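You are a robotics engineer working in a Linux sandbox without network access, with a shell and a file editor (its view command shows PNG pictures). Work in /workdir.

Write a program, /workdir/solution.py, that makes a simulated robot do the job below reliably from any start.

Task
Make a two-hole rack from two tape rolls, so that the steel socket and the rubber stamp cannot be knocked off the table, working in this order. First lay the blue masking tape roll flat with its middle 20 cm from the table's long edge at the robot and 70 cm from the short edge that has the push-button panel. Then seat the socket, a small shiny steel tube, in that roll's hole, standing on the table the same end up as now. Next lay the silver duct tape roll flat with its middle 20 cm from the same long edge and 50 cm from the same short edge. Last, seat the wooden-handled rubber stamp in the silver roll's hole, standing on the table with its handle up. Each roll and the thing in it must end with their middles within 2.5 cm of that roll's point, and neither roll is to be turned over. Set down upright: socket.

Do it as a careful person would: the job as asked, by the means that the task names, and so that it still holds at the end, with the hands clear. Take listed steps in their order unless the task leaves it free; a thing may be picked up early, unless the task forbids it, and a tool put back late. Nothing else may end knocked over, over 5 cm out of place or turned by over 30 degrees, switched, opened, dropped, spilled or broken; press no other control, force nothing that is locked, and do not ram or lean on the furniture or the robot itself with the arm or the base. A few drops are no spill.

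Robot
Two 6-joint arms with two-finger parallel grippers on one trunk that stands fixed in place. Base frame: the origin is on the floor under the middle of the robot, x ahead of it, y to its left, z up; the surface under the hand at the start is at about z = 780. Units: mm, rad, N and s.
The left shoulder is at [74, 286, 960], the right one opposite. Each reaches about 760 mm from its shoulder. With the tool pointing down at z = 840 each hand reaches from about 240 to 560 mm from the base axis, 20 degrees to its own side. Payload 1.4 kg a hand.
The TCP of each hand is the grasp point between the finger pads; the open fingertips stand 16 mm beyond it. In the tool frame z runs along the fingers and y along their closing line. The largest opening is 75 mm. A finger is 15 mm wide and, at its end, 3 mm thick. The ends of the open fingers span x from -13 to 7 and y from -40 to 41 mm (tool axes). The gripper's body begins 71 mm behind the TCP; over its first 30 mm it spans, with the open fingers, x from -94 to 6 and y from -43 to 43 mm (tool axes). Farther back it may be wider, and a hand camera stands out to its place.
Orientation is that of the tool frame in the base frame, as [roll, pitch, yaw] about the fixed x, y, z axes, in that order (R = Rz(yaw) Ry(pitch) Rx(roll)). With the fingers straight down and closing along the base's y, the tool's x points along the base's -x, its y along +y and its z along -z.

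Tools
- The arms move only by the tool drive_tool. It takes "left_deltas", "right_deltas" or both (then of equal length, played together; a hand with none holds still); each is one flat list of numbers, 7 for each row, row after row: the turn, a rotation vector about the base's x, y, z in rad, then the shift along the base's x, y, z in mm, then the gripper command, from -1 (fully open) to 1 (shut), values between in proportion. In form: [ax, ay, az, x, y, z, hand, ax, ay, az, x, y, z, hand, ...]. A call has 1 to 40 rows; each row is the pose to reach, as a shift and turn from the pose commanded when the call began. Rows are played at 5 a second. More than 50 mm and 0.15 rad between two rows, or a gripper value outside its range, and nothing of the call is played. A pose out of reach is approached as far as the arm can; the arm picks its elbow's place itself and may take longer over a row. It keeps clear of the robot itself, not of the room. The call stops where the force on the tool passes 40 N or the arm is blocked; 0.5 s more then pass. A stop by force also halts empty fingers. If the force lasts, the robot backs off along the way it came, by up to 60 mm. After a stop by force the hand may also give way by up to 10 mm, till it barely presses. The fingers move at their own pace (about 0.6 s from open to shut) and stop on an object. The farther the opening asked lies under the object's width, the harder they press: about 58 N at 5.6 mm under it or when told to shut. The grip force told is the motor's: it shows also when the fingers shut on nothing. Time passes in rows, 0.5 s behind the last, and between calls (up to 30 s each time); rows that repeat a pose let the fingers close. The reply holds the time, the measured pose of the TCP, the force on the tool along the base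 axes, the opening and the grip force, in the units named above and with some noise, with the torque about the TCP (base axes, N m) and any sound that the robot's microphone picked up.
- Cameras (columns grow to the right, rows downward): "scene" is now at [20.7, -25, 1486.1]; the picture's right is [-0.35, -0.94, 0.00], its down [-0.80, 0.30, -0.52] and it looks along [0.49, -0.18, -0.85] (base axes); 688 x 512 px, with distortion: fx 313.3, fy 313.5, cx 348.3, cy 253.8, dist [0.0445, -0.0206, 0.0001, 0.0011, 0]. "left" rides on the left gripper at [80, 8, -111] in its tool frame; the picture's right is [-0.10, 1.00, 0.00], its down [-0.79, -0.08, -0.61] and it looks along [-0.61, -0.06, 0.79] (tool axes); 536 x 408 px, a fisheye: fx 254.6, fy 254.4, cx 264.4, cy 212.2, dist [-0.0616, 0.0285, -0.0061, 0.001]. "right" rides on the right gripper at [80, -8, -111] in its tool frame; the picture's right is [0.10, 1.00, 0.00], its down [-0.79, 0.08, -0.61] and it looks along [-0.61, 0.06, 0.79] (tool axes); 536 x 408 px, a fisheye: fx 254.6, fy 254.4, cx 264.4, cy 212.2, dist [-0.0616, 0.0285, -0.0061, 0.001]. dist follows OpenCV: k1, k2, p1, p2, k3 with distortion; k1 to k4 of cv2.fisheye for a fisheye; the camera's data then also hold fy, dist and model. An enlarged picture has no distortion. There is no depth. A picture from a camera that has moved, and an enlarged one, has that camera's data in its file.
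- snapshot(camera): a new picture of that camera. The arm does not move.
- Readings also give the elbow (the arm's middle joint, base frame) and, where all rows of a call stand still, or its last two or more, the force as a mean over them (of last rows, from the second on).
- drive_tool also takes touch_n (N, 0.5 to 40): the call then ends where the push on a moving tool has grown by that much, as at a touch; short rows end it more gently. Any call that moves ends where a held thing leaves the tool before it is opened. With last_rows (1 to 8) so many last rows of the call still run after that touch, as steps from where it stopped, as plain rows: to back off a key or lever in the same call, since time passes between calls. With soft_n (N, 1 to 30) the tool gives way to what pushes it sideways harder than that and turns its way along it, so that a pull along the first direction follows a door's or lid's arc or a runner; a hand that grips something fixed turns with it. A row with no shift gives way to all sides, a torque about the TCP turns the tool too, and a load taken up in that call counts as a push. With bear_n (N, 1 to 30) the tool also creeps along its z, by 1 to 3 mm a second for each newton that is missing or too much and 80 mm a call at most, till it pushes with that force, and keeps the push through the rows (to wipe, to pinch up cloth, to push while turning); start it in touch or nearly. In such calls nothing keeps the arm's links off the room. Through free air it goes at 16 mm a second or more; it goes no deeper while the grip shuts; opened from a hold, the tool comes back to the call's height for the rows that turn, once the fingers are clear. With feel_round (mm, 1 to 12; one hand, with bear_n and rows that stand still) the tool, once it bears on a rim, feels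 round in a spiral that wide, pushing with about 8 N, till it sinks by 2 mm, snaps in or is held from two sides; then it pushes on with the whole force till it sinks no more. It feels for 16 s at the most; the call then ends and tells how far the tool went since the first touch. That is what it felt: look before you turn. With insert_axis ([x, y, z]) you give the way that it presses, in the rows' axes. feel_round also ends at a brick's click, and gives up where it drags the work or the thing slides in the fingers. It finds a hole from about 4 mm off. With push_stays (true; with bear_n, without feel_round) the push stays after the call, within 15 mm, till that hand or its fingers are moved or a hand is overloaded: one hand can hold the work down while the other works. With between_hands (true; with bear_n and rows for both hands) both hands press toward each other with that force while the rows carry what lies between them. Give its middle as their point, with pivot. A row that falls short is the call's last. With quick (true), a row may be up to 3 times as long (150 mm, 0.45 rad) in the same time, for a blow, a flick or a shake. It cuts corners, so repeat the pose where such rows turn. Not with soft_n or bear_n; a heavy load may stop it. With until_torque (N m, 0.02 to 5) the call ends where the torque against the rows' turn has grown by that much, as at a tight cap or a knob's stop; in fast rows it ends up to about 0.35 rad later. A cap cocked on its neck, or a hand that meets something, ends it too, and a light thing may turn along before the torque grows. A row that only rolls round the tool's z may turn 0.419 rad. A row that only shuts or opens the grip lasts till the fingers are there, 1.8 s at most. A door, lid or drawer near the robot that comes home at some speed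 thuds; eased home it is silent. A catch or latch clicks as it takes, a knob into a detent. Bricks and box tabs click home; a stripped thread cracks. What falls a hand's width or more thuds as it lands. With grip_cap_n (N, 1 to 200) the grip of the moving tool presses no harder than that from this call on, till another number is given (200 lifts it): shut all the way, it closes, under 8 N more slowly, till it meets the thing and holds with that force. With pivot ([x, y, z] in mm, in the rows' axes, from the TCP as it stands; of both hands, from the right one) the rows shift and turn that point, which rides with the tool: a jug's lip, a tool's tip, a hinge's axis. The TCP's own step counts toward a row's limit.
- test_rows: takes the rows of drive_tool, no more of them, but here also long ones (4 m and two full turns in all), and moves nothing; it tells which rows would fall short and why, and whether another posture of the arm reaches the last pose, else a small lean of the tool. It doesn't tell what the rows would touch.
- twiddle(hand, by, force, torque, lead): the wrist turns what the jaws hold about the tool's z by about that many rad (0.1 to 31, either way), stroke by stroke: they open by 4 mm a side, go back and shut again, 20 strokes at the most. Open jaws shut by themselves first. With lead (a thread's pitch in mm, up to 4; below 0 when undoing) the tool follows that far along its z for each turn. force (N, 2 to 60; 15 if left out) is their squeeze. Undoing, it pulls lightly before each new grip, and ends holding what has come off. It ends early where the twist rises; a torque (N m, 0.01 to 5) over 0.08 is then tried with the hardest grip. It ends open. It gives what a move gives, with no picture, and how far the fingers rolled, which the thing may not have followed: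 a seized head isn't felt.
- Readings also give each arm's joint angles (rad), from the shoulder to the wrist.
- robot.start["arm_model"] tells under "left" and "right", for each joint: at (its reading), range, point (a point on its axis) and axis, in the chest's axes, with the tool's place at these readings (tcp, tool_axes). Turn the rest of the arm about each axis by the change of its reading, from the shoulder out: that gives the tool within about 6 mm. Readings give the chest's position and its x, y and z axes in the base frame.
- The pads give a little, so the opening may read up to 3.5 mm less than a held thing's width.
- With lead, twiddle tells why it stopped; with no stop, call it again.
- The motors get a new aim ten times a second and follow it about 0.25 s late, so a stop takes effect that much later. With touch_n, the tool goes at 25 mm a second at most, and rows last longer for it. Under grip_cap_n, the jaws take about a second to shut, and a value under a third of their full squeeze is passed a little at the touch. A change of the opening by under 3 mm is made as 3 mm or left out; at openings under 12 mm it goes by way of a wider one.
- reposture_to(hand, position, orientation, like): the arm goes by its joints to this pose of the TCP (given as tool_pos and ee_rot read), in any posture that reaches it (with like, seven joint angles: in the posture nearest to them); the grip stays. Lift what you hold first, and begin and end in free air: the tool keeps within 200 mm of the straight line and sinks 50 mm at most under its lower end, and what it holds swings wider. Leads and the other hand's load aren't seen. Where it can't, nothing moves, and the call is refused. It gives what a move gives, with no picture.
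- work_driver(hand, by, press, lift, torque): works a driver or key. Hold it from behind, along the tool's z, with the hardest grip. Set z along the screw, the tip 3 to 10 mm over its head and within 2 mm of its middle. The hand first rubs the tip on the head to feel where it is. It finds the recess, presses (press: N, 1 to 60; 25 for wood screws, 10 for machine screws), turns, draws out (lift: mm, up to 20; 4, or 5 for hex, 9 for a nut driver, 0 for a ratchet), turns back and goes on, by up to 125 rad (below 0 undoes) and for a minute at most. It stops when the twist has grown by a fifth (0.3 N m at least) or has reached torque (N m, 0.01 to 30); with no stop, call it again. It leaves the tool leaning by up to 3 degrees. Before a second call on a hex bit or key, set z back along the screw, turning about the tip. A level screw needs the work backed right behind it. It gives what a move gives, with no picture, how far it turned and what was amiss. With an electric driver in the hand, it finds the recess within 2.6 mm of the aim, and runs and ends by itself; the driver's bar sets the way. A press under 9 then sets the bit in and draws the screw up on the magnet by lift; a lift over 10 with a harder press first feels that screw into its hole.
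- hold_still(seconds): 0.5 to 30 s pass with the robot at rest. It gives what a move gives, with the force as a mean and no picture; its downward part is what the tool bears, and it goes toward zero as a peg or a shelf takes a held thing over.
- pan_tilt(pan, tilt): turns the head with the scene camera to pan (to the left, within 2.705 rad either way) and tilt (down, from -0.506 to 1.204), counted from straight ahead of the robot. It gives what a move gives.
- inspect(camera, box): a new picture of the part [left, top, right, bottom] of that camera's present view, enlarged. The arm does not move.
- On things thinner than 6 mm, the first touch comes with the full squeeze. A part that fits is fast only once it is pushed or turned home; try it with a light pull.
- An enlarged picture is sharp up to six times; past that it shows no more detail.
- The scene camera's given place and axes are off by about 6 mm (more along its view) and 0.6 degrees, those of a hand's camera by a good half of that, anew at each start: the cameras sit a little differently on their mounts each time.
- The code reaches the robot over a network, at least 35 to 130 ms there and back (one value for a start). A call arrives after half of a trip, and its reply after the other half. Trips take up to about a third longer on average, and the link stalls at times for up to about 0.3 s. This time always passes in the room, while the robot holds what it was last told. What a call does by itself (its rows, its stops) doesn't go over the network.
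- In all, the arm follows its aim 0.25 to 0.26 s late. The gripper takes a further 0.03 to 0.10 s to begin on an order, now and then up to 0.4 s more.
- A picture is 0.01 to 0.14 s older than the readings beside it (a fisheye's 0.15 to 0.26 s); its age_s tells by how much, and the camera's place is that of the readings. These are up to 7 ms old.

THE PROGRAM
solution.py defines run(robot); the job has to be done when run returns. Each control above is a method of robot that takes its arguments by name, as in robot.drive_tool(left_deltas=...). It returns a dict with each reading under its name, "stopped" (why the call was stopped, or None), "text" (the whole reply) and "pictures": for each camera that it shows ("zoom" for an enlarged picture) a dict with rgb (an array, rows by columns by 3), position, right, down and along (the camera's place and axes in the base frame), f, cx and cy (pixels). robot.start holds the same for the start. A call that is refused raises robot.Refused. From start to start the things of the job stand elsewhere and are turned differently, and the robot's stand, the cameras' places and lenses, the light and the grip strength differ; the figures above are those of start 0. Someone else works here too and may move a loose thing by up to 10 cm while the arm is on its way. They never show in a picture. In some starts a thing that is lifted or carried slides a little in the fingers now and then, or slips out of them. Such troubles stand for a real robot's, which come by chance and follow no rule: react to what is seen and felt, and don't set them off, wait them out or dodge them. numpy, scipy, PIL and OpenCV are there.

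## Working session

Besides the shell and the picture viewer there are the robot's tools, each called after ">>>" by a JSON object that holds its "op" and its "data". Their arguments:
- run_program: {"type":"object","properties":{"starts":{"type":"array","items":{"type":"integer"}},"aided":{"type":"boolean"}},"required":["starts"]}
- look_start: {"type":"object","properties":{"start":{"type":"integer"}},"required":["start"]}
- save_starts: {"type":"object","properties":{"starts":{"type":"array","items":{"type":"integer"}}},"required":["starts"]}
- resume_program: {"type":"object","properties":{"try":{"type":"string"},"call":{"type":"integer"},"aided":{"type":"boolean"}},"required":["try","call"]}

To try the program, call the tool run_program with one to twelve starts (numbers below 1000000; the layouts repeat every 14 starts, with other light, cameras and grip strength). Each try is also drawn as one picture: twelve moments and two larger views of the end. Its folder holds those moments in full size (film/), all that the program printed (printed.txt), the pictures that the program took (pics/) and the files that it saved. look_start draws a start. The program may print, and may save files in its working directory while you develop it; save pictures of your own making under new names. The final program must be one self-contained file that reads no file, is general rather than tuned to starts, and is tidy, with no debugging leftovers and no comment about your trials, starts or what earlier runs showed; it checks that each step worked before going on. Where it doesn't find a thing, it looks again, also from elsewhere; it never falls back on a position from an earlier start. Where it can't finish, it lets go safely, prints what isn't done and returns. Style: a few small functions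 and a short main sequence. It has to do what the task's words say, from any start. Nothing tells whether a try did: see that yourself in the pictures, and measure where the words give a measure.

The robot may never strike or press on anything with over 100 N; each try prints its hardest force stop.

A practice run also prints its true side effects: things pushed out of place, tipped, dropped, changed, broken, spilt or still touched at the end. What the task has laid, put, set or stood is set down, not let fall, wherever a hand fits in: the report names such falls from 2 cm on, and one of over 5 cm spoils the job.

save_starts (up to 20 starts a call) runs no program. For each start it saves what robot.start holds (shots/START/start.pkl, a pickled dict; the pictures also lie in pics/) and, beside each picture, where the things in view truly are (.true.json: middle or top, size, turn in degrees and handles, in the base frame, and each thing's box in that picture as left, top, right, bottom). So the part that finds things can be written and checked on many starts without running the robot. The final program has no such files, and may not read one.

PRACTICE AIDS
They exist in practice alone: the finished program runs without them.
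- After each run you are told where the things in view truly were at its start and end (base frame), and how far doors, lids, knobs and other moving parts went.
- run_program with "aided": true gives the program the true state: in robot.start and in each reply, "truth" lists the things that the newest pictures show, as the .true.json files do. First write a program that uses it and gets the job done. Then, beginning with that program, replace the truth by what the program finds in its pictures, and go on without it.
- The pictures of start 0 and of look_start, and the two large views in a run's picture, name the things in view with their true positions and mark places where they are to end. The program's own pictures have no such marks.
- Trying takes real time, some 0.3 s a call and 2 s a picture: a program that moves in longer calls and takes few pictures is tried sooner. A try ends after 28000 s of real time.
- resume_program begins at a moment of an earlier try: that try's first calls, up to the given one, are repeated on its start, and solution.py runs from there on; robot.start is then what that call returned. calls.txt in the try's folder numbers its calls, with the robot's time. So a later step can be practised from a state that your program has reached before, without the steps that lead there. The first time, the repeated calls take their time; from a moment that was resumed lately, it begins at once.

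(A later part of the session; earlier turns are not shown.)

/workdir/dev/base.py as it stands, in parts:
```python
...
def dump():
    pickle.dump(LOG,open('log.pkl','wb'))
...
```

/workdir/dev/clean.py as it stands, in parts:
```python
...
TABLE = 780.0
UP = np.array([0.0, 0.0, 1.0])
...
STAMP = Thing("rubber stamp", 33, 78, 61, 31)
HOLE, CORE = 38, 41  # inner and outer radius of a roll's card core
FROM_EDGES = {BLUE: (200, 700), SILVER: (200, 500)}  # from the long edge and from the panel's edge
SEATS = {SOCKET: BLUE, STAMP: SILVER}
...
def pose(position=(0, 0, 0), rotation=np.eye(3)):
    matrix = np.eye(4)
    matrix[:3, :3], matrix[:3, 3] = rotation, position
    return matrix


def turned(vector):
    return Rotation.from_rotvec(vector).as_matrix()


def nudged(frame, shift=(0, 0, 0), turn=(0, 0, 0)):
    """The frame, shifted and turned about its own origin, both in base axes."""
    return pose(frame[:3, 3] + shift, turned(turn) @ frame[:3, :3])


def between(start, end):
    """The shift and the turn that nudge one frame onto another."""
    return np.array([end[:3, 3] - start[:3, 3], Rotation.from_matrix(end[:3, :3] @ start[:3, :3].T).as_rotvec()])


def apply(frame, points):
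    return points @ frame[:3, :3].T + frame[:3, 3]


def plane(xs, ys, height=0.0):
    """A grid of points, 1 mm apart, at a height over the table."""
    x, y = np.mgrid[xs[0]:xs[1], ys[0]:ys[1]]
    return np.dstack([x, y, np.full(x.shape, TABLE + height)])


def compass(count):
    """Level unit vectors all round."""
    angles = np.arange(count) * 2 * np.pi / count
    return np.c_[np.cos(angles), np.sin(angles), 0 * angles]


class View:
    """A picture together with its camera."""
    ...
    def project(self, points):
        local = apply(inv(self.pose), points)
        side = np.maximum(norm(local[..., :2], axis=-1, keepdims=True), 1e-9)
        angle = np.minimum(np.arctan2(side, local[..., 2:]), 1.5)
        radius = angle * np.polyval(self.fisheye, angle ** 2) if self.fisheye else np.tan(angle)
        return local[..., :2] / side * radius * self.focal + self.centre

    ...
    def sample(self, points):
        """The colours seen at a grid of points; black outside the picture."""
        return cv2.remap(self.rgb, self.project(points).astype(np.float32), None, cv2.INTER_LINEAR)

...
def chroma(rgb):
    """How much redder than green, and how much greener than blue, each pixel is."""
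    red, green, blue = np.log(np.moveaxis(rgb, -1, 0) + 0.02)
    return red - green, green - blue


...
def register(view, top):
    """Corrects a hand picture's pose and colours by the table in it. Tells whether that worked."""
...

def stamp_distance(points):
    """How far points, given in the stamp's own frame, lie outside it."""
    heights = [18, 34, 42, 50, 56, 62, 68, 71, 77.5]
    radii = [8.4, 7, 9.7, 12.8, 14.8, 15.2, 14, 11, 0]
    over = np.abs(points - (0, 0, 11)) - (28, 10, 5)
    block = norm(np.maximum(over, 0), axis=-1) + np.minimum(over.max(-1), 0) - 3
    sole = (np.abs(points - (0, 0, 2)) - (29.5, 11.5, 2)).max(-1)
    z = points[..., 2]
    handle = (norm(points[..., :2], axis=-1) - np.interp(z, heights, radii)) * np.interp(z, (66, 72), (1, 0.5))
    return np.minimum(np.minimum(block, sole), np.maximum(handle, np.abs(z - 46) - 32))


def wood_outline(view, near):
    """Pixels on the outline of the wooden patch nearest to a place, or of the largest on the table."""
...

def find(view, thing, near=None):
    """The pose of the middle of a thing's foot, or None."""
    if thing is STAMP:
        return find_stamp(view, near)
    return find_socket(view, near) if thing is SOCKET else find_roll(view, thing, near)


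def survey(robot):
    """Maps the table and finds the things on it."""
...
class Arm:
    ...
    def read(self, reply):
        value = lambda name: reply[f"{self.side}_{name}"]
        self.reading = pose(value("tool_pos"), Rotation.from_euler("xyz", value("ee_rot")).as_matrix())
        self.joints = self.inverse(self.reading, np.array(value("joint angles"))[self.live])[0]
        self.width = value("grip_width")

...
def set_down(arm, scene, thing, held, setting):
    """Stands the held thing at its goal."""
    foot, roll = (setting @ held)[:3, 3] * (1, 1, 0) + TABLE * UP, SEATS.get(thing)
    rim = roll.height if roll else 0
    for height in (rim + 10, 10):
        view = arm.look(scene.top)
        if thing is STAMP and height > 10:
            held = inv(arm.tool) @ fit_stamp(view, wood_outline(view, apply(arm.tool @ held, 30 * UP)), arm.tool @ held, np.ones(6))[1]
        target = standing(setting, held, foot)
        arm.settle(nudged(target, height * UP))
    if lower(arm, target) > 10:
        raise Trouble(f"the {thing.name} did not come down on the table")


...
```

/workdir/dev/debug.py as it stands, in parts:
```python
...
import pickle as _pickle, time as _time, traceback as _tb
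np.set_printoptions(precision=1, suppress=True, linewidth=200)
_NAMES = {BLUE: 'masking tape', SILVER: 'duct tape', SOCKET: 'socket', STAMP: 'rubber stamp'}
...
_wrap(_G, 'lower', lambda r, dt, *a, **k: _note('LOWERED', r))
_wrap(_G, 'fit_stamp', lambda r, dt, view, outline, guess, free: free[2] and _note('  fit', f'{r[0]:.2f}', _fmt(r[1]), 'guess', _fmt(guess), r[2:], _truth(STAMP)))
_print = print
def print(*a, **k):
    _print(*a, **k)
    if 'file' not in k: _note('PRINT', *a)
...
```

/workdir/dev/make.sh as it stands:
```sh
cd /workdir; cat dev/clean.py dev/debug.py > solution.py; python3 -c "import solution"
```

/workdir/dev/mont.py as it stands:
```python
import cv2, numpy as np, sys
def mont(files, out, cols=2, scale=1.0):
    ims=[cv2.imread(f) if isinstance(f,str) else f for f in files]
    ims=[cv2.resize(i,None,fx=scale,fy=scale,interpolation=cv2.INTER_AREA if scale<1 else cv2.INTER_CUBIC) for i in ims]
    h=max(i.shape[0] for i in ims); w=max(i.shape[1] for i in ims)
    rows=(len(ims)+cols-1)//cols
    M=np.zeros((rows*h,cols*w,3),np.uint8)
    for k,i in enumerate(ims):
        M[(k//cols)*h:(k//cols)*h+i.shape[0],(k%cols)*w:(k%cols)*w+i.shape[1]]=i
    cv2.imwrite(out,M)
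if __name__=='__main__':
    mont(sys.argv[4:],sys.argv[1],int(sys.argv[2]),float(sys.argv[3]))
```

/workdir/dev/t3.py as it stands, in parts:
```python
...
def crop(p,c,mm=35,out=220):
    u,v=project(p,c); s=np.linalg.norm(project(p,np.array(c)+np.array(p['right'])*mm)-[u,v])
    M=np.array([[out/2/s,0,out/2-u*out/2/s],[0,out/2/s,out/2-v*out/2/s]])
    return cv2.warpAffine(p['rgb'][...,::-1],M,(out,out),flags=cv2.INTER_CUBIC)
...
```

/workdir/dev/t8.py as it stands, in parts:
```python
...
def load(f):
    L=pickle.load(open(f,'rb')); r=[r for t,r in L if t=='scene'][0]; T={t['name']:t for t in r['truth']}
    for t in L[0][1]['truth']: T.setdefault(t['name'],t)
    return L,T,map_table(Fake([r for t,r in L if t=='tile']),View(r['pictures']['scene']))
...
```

```bash
cd /workdir; cat > dev/t12.py <<'EOF'
import sys,time,pickle; sys.path.insert(0,'dev')
import clean
from clean import *
D=pickle.load(open('dev/maps.pkl','rb'))
class R:
    def pan_tilt(s,**k): pass
out=[]
for s in (2,5,10,13):
    T,pic=D[s]; clean.map_table=lambda r: View(pic)
    sc=survey(R()); near=sc.places[STAMP][:3,3]; out.append((s,sc.top,near,T['rubber stamp']))
    L=pickle.load(open(f'runs/004_start{s}/log.pkl','rb'))
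    for tag,r in L:
        if tag=='hand rubber stamp':
            v=View(list(r['pictures'].values())[0]); register(v,sc.top); out.append((s,v,near,T['rubber stamp']))
for o in out: o[1].rgb=o[1].rgb.astype(np.float16)
pickle.dump(out,open('dev/stampviews.pkl','wb'))
EOF
python3 dev/t12.py; cat > dev/t13.py <<'EOF'
import sys,time,pickle; sys.path.insert(0,'dev')
from clean import *
from mont import mont
np.set_printoptions(precision=2,suppress=True,linewidth=190)
ims=[]
for s,v,near,T in pickle.load(open('dev/stampviews.pkl','rb'))[:12]:
    v.rgb=v.rgb.astype(np.float32)
    u,w=v.project(near+35*UP).astype(int); w=max(w,75); crop=lambda a:a[w-75:w+75,u-65:u+65]
    rgb=cv2.GaussianBlur(v.rgb,(0,0),.8); warm,yellow=chroma(rgb); o=wood_outline(v,near+30*UP)
    im=np.clip(v.rgb[...,::-1]*170,0,255).astype(np.uint8); im2=im.copy(); im2[o[:,1],o[:,0]]=(0,255,0)
    g=lambda a:cv2.applyColorMap(np.clip(crop(a)*255/.6,0,255).astype(np.uint8),cv2.COLORMAP_JET)
    ims+=[crop(im2),g(warm),g(yellow)]
mont(ims,'dev/m1.png',9,1.45)
EOF
python3 dev/t13.py
```

```text
(no output)
```

View /workdir/dev/m1.png

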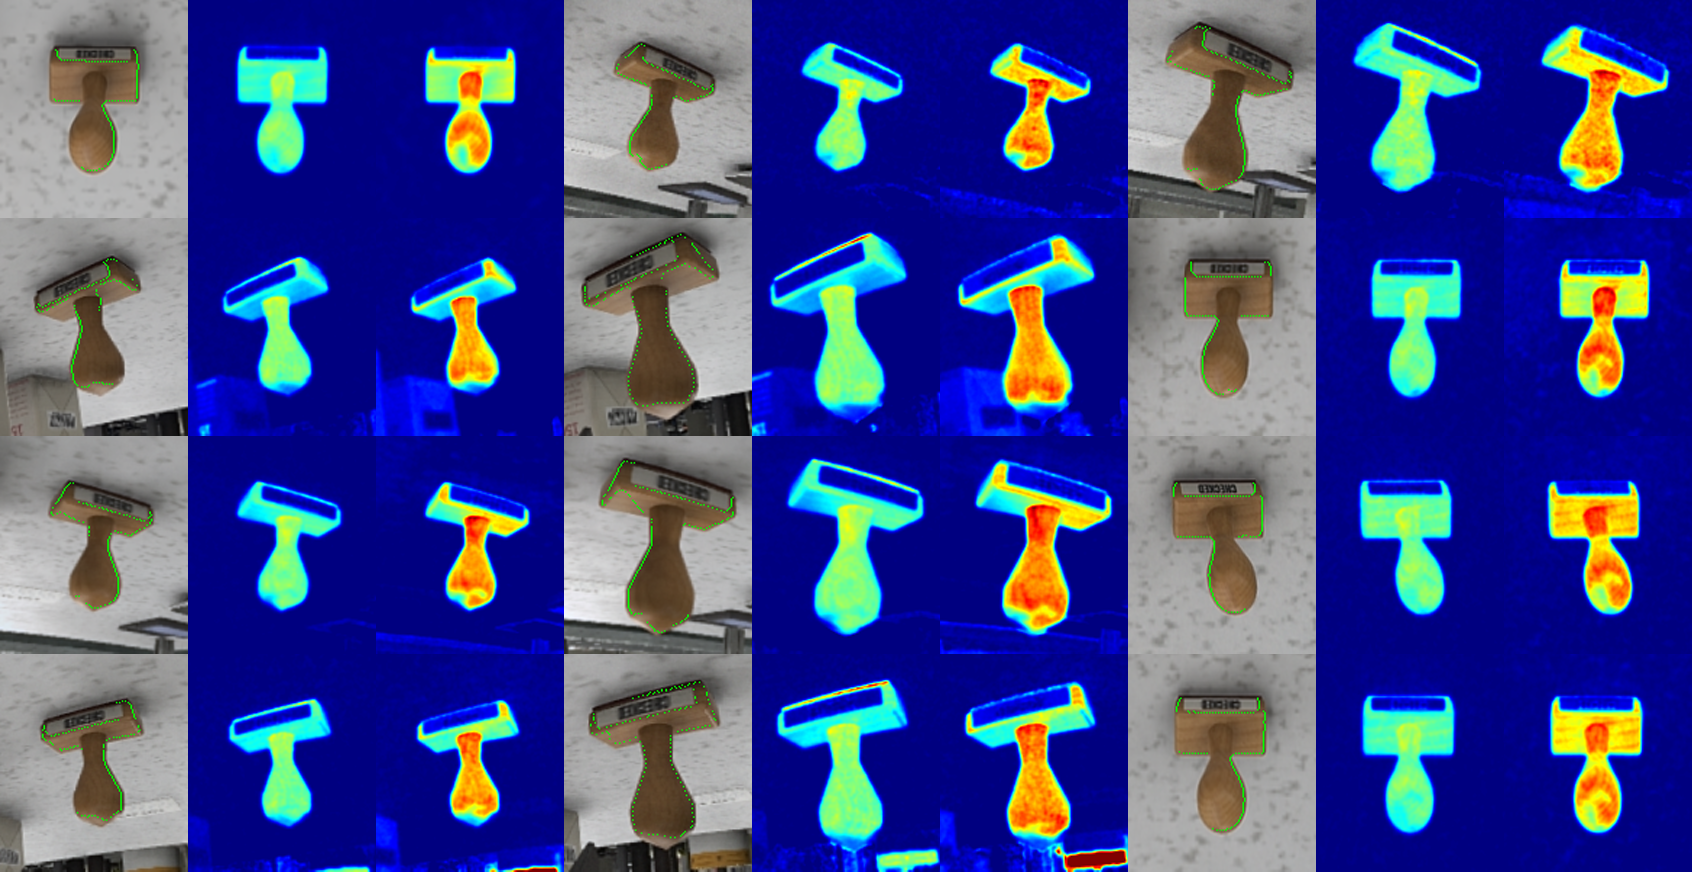

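```bash
cd /workdir; cat > dev/t13.py <<'EOF'
import sys,time,pickle; sys.path.insert(0,'dev')
from clean import *
from mont import mont
np.set_printoptions(precision=2,suppress=True,linewidth=190)
ims=[]
D=pickle.load(open('dev/maps.pkl','rb'))
g=lambda a,lo,hi:cv2.applyColorMap(np.clip((a-lo)*255/(hi-lo),0,255).astype(np.uint8),cv2.COLORMAP_JET)
for s in (2,10,13):
    top=View(D[s][1])
    L=pickle.load(open(f'runs/004_start{s}/log.pkl','rb'))
    r=[r for t,r in L if t=='hand duct tape'][-1]
    v=View(list(r['pictures'].values())[0]); register(v,top)
    rgb=cv2.GaussianBlur(v.rgb,(0,0),.8)[40:340,130:430]; warm,yellow=chroma(rgb)
    ims+=[np.clip(rgb[...,::-1]*170,0,255).astype(np.uint8),g(warm,0,.6),g(yellow,0,.6),g(warm-.5*yellow,-.1,.2)]
    c=D[s][0]['rubber stamp']['centre']; c2=D[s][0]['duct tape']['centre']
    rgb=np.hstack([top.sample(plane((int(c[0])-110,int(c[0])+190),(int(c[1])-75,int(c[1])+75))) for c in (c,c2)]); rgb=cv2.GaussianBlur(rgb,(0,0),.8); warm,yellow=chroma(rgb)
    ims+=[np.clip(rgb[...,::-1]*170,0,255).astype(np.uint8),g(warm,0,.6),g(yellow,0,.6),g(warm-.5*yellow,-.1,.2)]
mont(ims,'dev/m1.png',4,.8)
EOF
python3 dev/t13.py
```

```text
(no output)
```

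View /workdir/dev/m1.png

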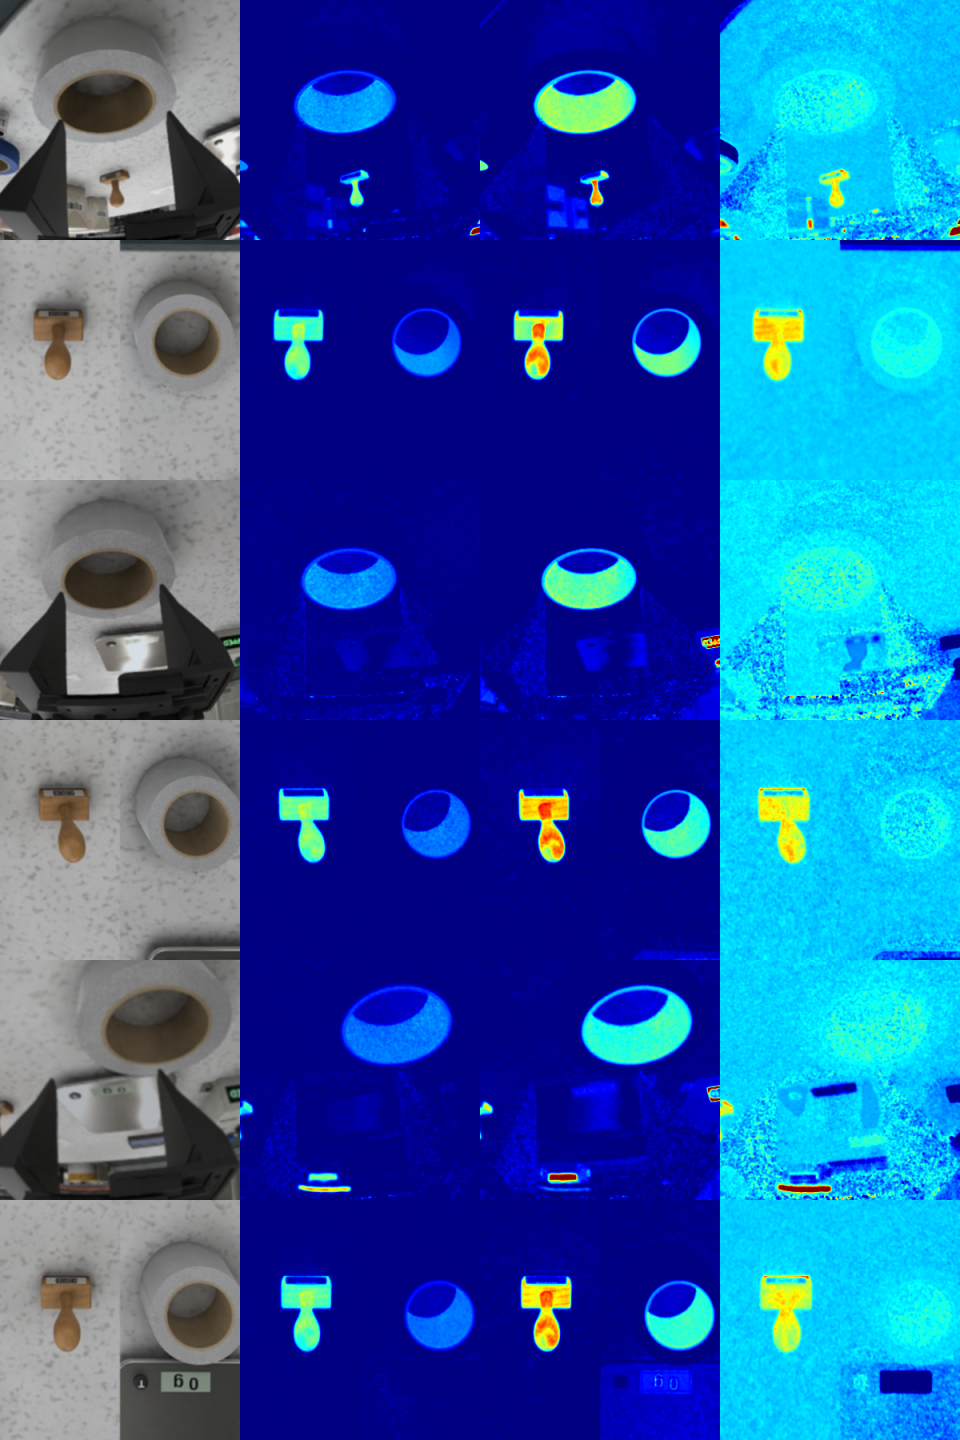

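```bash
cd /workdir; python3 - <<'EOF'
s=open('dev/clean.py').read()
a=s.index('def stamp_distance'); b=s.index('def find(view, thing')
s=s[:a]+'''def wood_rays(view, near):
    """The rays that see the largest wooden patch, of all or of those near a point."""
    warm, yellow = chroma(cv2.GaussianBlur(view.rgb, (0, 0), 1.2))
    wood = ndimage.binary_opening((warm - yellow / 2 > 0.045) & (warm > 0.12) & (yellow > 0.1), np.ones((3, 3)))
    patches, pixels = ndimage.label(wood)[0][wood], np.argwhere(wood)[:, ::-1]
    rays, counted = view.rays(pixels), yellow[wood] > 0.25
    if near is not None:
        counted &= norm(np.cross(rays, near - view.pose[:3, 3]), axis=1) < 40
    sizes = np.bincount(patches, counted, 1)
    return rays[patches == sizes.argmax()] if sizes.max() > 100 else None


def hull_planes(rays):
    """Outward normals of planes through the eye that touch a bundle of rays all round."""
    axes = np.linalg.svd(rays.mean(0)[None])[2]
    ahead, around = axes[0] * np.sign(axes[0] @ rays[0]), compass(36)[:, :2] @ axes[1:]
    normals = around - (around @ rays.T / (rays @ ahead)).max(1)[:, None] * ahead
    return normals / norm(normals, axis=1, keepdims=True)


def fit_stamp(view, rays, guess, free):
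    """Moves the stamp's model until it fills the rays' hull. free weighs the three shifts and turns."""
    normals = hull_planes(rays)
    placed = lambda change: nudged(guess, change[:3] * free[:3], change[3:] * free[3:] / 40)
    misses = lambda change: (normals @ (apply(placed(change), STAMP_BALLS[:, :3]) - view.pose[:3, 3]).T
                             + STAMP_BALLS[:, 3]).max(1)
    change = np.zeros(6)
    for scale in (5, 0.8):
        change = least_squares(lambda c: np.r_[misses(c), 0.03 * c], change, loss="cauchy", f_scale=scale).x
    return np.mean(1 / (1 + (misses(change) / 1.5) ** 2)), placed(change), misses(change)


def find_stamp(view, near=None):
    """The standing stamp, found by the outline of its wood."""
    rays = wood_rays(view, None if near is None else near + 40 * UP)
    if rays is None:
        return None
    eye, ray = view.pose[:3, 3], rays.mean(0)
    foot = eye + ray * (TABLE + 35 - eye[2]) / ray[2] - 35 * UP if near is None else near
    fits = [fit_stamp(view, rays, pose(foot, turned(yaw * UP)), np.array([1, 1, 0, 0, 0, 1])) for yaw in np.arange(6) * np.pi / 6]
    share, place, _ = max(fits, key=lambda fit: fit[0])
    return place if share > 0.4 else None


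'''+s[b:]
s=s.replace('''FROM_EDGES =''','''STAMP_BALLS = np.array([*product((-28.5, 28.5), (-10.5, 10.5), (5.5, 16.5), [2.5]),  # x, y, z, radius: the stamp's hull
                        (0, 0, 61, 15.3), (0, 0, 74.5, 3)])
FROM_EDGES =''',1)
s=s.replace("wood_outline(view, apply(arm.tool @ held, 30 * UP))","wood_rays(view, apply(arm.tool @ held, 40 * UP))")
open('dev/clean.py','w').write(s)
EOF
cat > dev/t13.py <<'EOF'
import sys,time,pickle; sys.path.insert(0,'dev')
from clean import *
from mont import mont
np.set_printoptions(precision=1,suppress=True,linewidth=220)
ims=[]
for s,v,near,T in pickle.load(open('dev/stampviews.pkl','rb')):
    v.rgb=v.rgb.astype(np.float32); t=time.time()
    p=find_stamp(v,near if v.fisheye else None); t=time.time()-t
    if not v.fisheye: ref=p
    rays=wood_rays(v,near+40*UP); sh,p,m=fit_stamp(v,rays,p,np.array([1,1,0,0,0,1])); sh6,p6,m6=fit_stamp(v,rays,p,np.ones(6))
    print(s,bool(v.fisheye),p[:2,3]-ref[:2,3],'yaw %.0f'%(np.degrees(np.arctan2(p[1,0],p[0,0]))%180),'%.2f %.2f'%(sh,sh6),'6d',p6[:3,3]-p[:3,3],np.degrees(between(p,p6)[1]),'bias %.1f'%np.median(m),'%.1fs'%t)
    u,w=v.project(near+35*UP).astype(int); w=max(w,75); K=3
    im=np.clip(v.rgb[w-75:w+75,u-65:u+65,::-1]*170,0,255).astype(np.uint8); im=cv2.resize(im,None,fx=K,fy=K)
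    px=v.project(v.pose[:3,3]+rays*100); to=lambda q:((q-(u-65,w-75)+.5)*K).astype(int)
    cv2.polylines(im,[cv2.convexHull(to(px))],True,(0,255,0),1)
    d=np.random.randn(400,3); d/=norm(d,axis=1,keepdims=True)
    pts=np.vstack([apply(p,b[:3]+b[3]*d) for b in STAMP_BALLS]); cv2.polylines(im,[cv2.convexHull(to(v.project(pts)))],True,(0,0,255),1)
    ims.append(im)
mont(ims[:15],'dev/m1.png',5,.85)
EOF
python3 dev/t13.py
```

```text
2 False [ 0. -0.] yaw 88 0.87 0.97 6d [  8.3   0.1 -13.5] [0.6 4.3 1.3] bias -0.1 1.2s
2 True [-1.6 -0.2] yaw 86 0.86 0.95 6d [ 2.   1.5 -1.4] [0.6 0.6 1. ] bias 0.3 0.1s
2 True [-1.4 -0.3] yaw 87 0.92 0.94 6d [ 0.8  0.9 -0.2] [ 1.2 -0.6  1.2] bias 0.0 0.1s
2 True [-1.3 -0.1] yaw 94 0.83 0.94 6d [ 3.4 -2.3 -0.1] [-3.7 -5.6 -4.9] bias 0.3 0.1s
2 True [-1.6  0.4] yaw 93 0.80 0.85 6d [ 2.7 -2.2 -0.1] [-3.5 -4.1 -4.3] bias 0.1 0.1s
5 False [0. 0.] yaw 92 0.87 0.95 6d [  7.7  -0.4 -11.3] [ 0.3  4.3 -0.5] bias -0.2 0.4s
5 True [-1.  -0.5] yaw 85 0.82 0.92 6d [ 3.   1.6 -1.5] [ 1.  -0.9  1.9] bias 0.6 0.1s
5 True [-1.3 -0.1] yaw 86 0.87 0.92 6d [ 1.4  1.1 -0.6] [ 1.1 -0.7  1.1] bias 0.3 0.1s
10 False [0. 0.] yaw 90 0.87 0.97 6d [ 3.5  0.7 -6.8] [-0.6  4.1 -0.3] bias -0.3 0.5s
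10 True [-1.6 -0.1] yaw 95 0.82 0.94 6d [ 3.3 -1.6 -1.4] [-1.2 -1.7 -2.3] bias 0.5 0.1s
10 True [-1.6  0. ] yaw 95 0.82 0.83 6d [ 0.8 -0.9  0.3] [-1.5 -2.3 -2.1] bias -0.1 0.1s
13 False [ 0. -0.] yaw 89 0.88 0.95 6d [  7.8   0.3 -11.4] [ 0.3  3.9 -0.2] bias -0.1 0.3s
13 True [-1.2 -0.2] yaw 84 0.87 0.96 6d [ 2.9  1.8 -0.6] [ 2.1 -2.9  3.3] bias 0.4 0.2s
13 True [-1.3 -0.3] yaw 86 0.91 0.95 6d [ 1.6  1.2 -0.4] [ 1.5 -1.7  2.1] bias 0.1 0.2s
13 True [ 0.4 -1.1] yaw 98 0.75 0.93 6d [ 3.3 -1.6  1.4] [-4.9 -9.7 -6.5] bias 0.6 0.2s
13 True [-0.9 -0.4] yaw 95 0.86 0.97 6d [ 2.6 -1.6 -0.8] [-2.1 -2.6 -3. ] bias 0.4 0.1s
```

View /workdir/dev/m1.png

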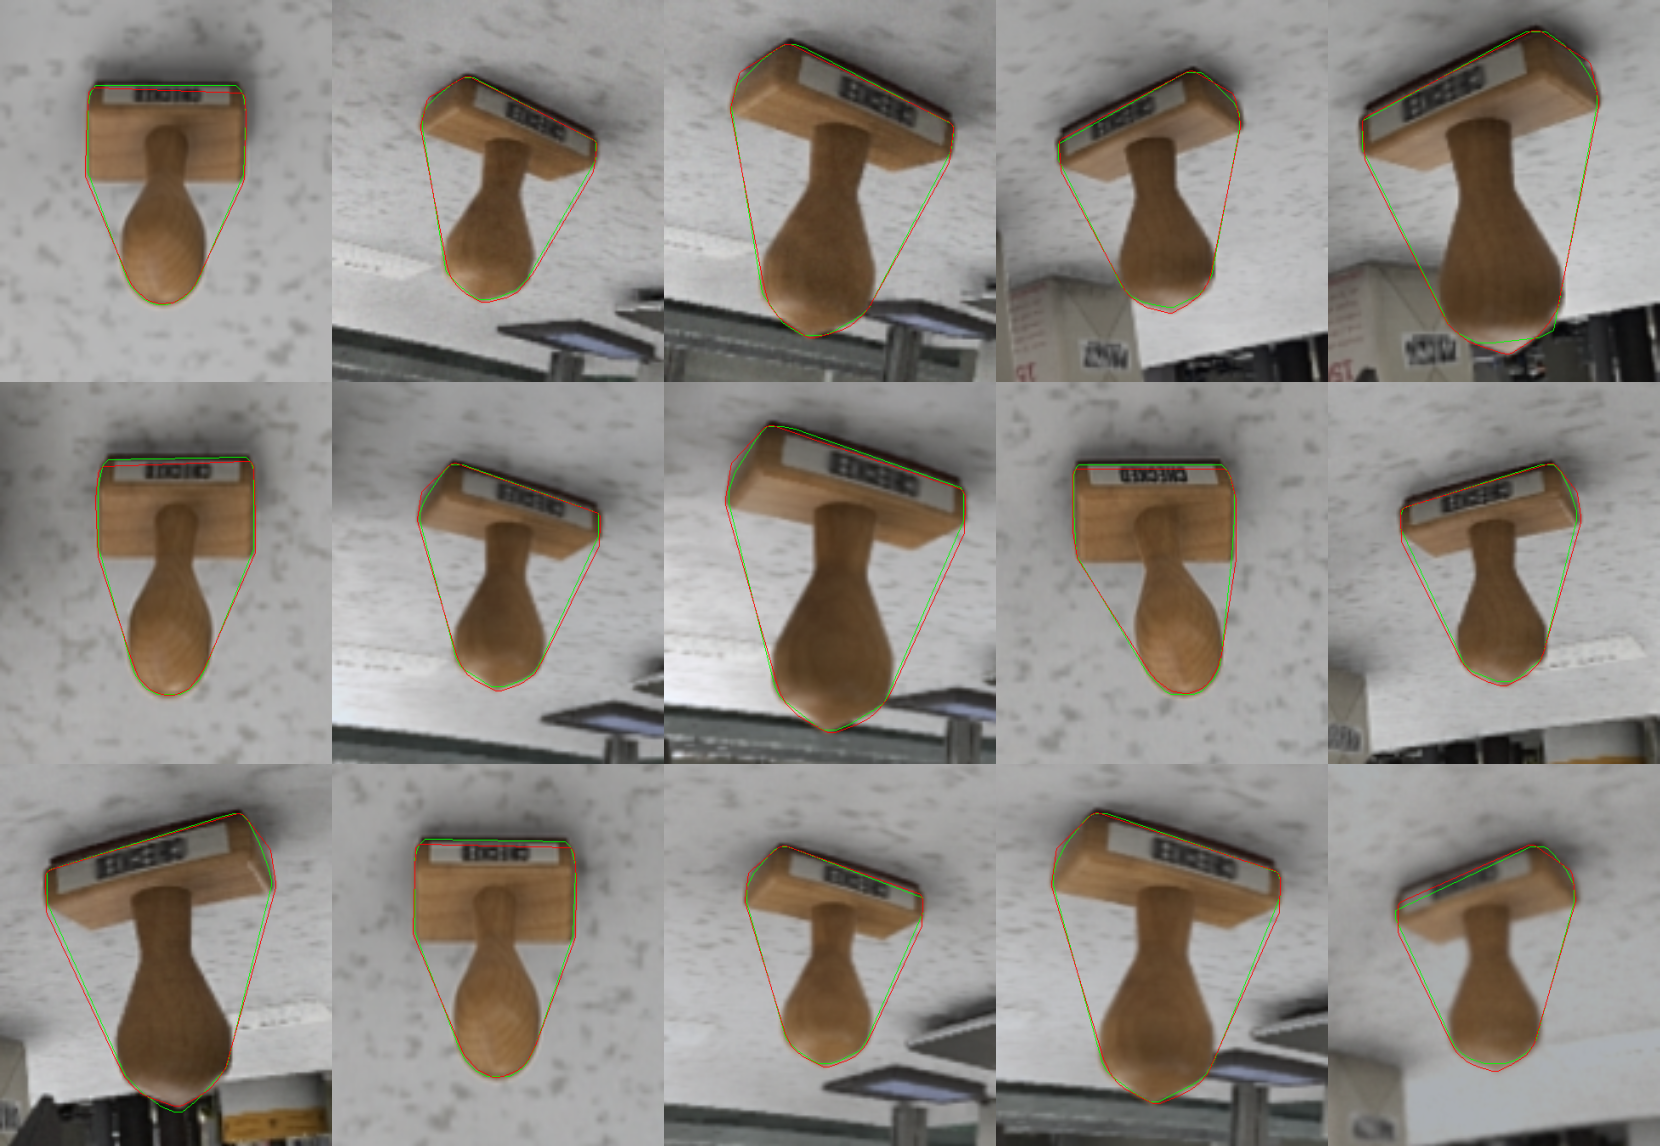

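```bash
cd /workdir; cat > dev/t14.py <<'EOF'
import sys,time,pickle; sys.path.insert(0,'dev')
from clean import *
np.set_printoptions(precision=2,suppress=True,linewidth=220)
V=[]; starts=[]; P0=[]
for s,v,near,T in pickle.load(open('dev/stampviews.pkl','rb')):
    v.rgb=v.rgb.astype(np.float32)
    if s not in starts: starts.append(s); P0+=[*near[:2],np.pi/2]
    V.append((starts.index(s),v.pose[:3,3],hull_planes(wood_rays(v,near+40*UP))))
def balls(p):
    a,b,z0,z1,r,kz,kr,tz=p
    return np.array([*product((-a,a),(-b,b),(z0,z1),[r]),(0,0,kz,kr),(0,0,tz,3)])
def res(x):
    B=balls(x[:8]); out=[]
    for k,eye,n in V:
        X,Y,yaw=x[8+3*k:11+3*k]; out.append((n@(apply(pose((X,Y,TABLE),turned(yaw*UP)),B[:,:3])-eye).T+B[:,3]).max(1))
    return np.concatenate(out)
f=least_squares(res,[28.5,10.5,5.5,16.5,2.5,61,15.3,74.5]+P0,loss='cauchy',f_scale=.5)
print(f.x[:8],f.x[8:]-P0,np.median(np.abs(f.fun)))
EOF
python3 dev/t14.py
```

```text
[25.6   9.67  5.79 14.02  5.   58.3  16.75 73.49] [-2.41 -1.18 -0.01 -1.85  1.82 -0.01 -1.78  0.12  0.02 -2.62 -1.57 -0.01] 0.2768401186308118
```

```bash
cd /workdir; python3 - <<'EOF'
s=open('dev/clean.py').read()
s=s.replace("product((-28.5, 28.5), (-10.5, 10.5), (5.5, 16.5), [2.5])","product((-26, 26), (-9.5, 9.5), (5.5, 14), [4.7])").replace("(0, 0, 61, 15.3), (0, 0, 74.5, 3)])","(0, 0, 59, 16.3), (0, 0, 73.5, 3)])")
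open('dev/clean.py','w').write(s)
EOF
python3 dev/t13.py; sed -i 's/^np.set_printoptions(precision=1, suppress=True, linewidth=200)/&/; s/r\[2:\], _truth(STAMP)/_truth(STAMP)/' dev/debug.py; sh dev/make.sh
```

```text
2 False [0. 0.] yaw 89 0.95 0.99 6d [-0.4  0.2 -0.5] [0.5 1.4 0.6] bias -0.2 0.4s
2 True [-0.1  0.2] yaw 88 0.94 0.97 6d [ 1.2  1.  -0. ] [ 1.6 -1.6  1.5] bias 0.1 0.2s
2 True [0.  0.2] yaw 89 0.91 0.96 6d [0.3 0.4 0.9] [ 2.  -2.7  1.4] bias -0.2 0.1s
2 True [-0.2 -0.5] yaw 92 0.87 0.97 6d [ 2.1 -1.2  1.3] [-4.  -7.  -3.3] bias 0.2 0.1s
2 True [-0.4 -0.1] yaw 91 0.82 0.91 6d [ 2.  -1.4  1.5] [-5.2 -7.3 -4.8] bias -0.2 0.1s
5 False [0. 0.] yaw 91 0.95 0.99 6d [-2.   0.2  1.4] [0.2 1.2 0.1] bias -0.3 0.2s
5 True [ 0.2 -0.2] yaw 87 0.93 0.97 6d [ 1.7  0.9 -0.3] [ 1.2 -2.3  2. ] bias 0.2 0.1s
5 True [-0.1  0.3] yaw 88 0.95 0.97 6d [0.4 0.5 0.4] [ 1.3 -1.8  0.8] bias -0.1 0.1s
10 False [0. 0.] yaw 90 0.89 0.98 6d [-7.  -1.4  7.6] [0.2 0.6 0.1] bias -0.5 0.4s
10 True [-0.6 -0.5] yaw 93 0.91 0.97 6d [ 1.8 -1.  -0.1] [-1.7 -3.  -2. ] bias 0.4 0.1s
10 True [-0.5 -0.4] yaw 93 0.81 0.85 6d [-0.6 -0.1  1.5] [-1.6 -3.4 -1.3] bias -0.1 0.1s
13 False [0. 0.] yaw 89 0.96 0.99 6d [-1.4  0.1  1. ] [0.3 1.  0.3] bias -0.2 0.3s
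13 True [-0.   0.1] yaw 88 0.93 0.96 6d [1.4 0.8 0.5] [ 2.  -3.6  1.4] bias 0.1 0.1s
13 True [0.1 0.1] yaw 89 0.94 0.97 6d [0.3 0.5 0.7] [ 1.7 -2.6  0.9] bias -0.2 0.1s
13 True [ 0.5 -0.8] yaw 92 0.81 0.92 6d [ 2.6 -1.1  2.7] [ -5.4 -10.7  -1.8] bias 0.4 0.1s
13 True [ 0.1 -0.5] yaw 92 0.93 0.96 6d [ 1.7 -1.   0.5] [-2.8 -4.7 -2.3] bias 0.1 0.1s
```

>>> {"op": "run_program", "data": {"starts": [0], "aided": true}}

```text
start 0: the program ran to its end; ended at 364 s after 163 calls; force stops 0; side effects: none; picture: runs/007_start0/film.png
truly, at the start (base frame, mm): masking tape middle [338.0, -340.0, 792.0], turned -30.0 degrees; white table front strip top [385.0, -350.0, 780.0], turned -90.0 degrees; socket middle [293.0, -210.0, 794.0], turned -99.0 degrees; duct tape middle [346.0, 151.0, 804.0], turned 148.0 degrees; rubber stamp middle [681.0, -128.0, 819.0], turned -90.0 degrees; white box middle [610.0, -369.0, 837.0], turned -86.0 degrees; kitchen scale tare button middle [584.0, 175.0, 799.0], slid to -0.0 (shut 0.0, open 2.0)
truly, at the end (base frame, mm): masking tape middle [465.0, -179.0, 792.0], turned -8.0 degrees; white table front strip top [385.0, -350.0, 780.0], turned -90.0 degrees; socket middle [470.0, -179.0, 794.0], turned -103.0 degrees; duct tape middle [346.0, 151.0, 804.0], turned 148.0 degrees; rubber stamp middle [681.0, -128.0, 819.0], turned -90.0 degrees
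truly, parts that move: kitchen scale tare button slides from 0 (shut) to 2 (open) mm: -0 at the start, -0 to -0 on the way, -0 at the end; belt start button slides from 0 (shut) to 4 (open) mm: -0 at the start, -0 to -0 on the way, -0 at the end; belt stop button slides from 0 (shut) to 4 (open) mm: -0 at the start, -0 to -0 on the way, -0 at the end
the socket is no longer where it was
the socket is no longer where it was
the socket is no longer where it was
the socket is no longer where it was
the socket is no longer where it was
the socket is no longer where it was
```

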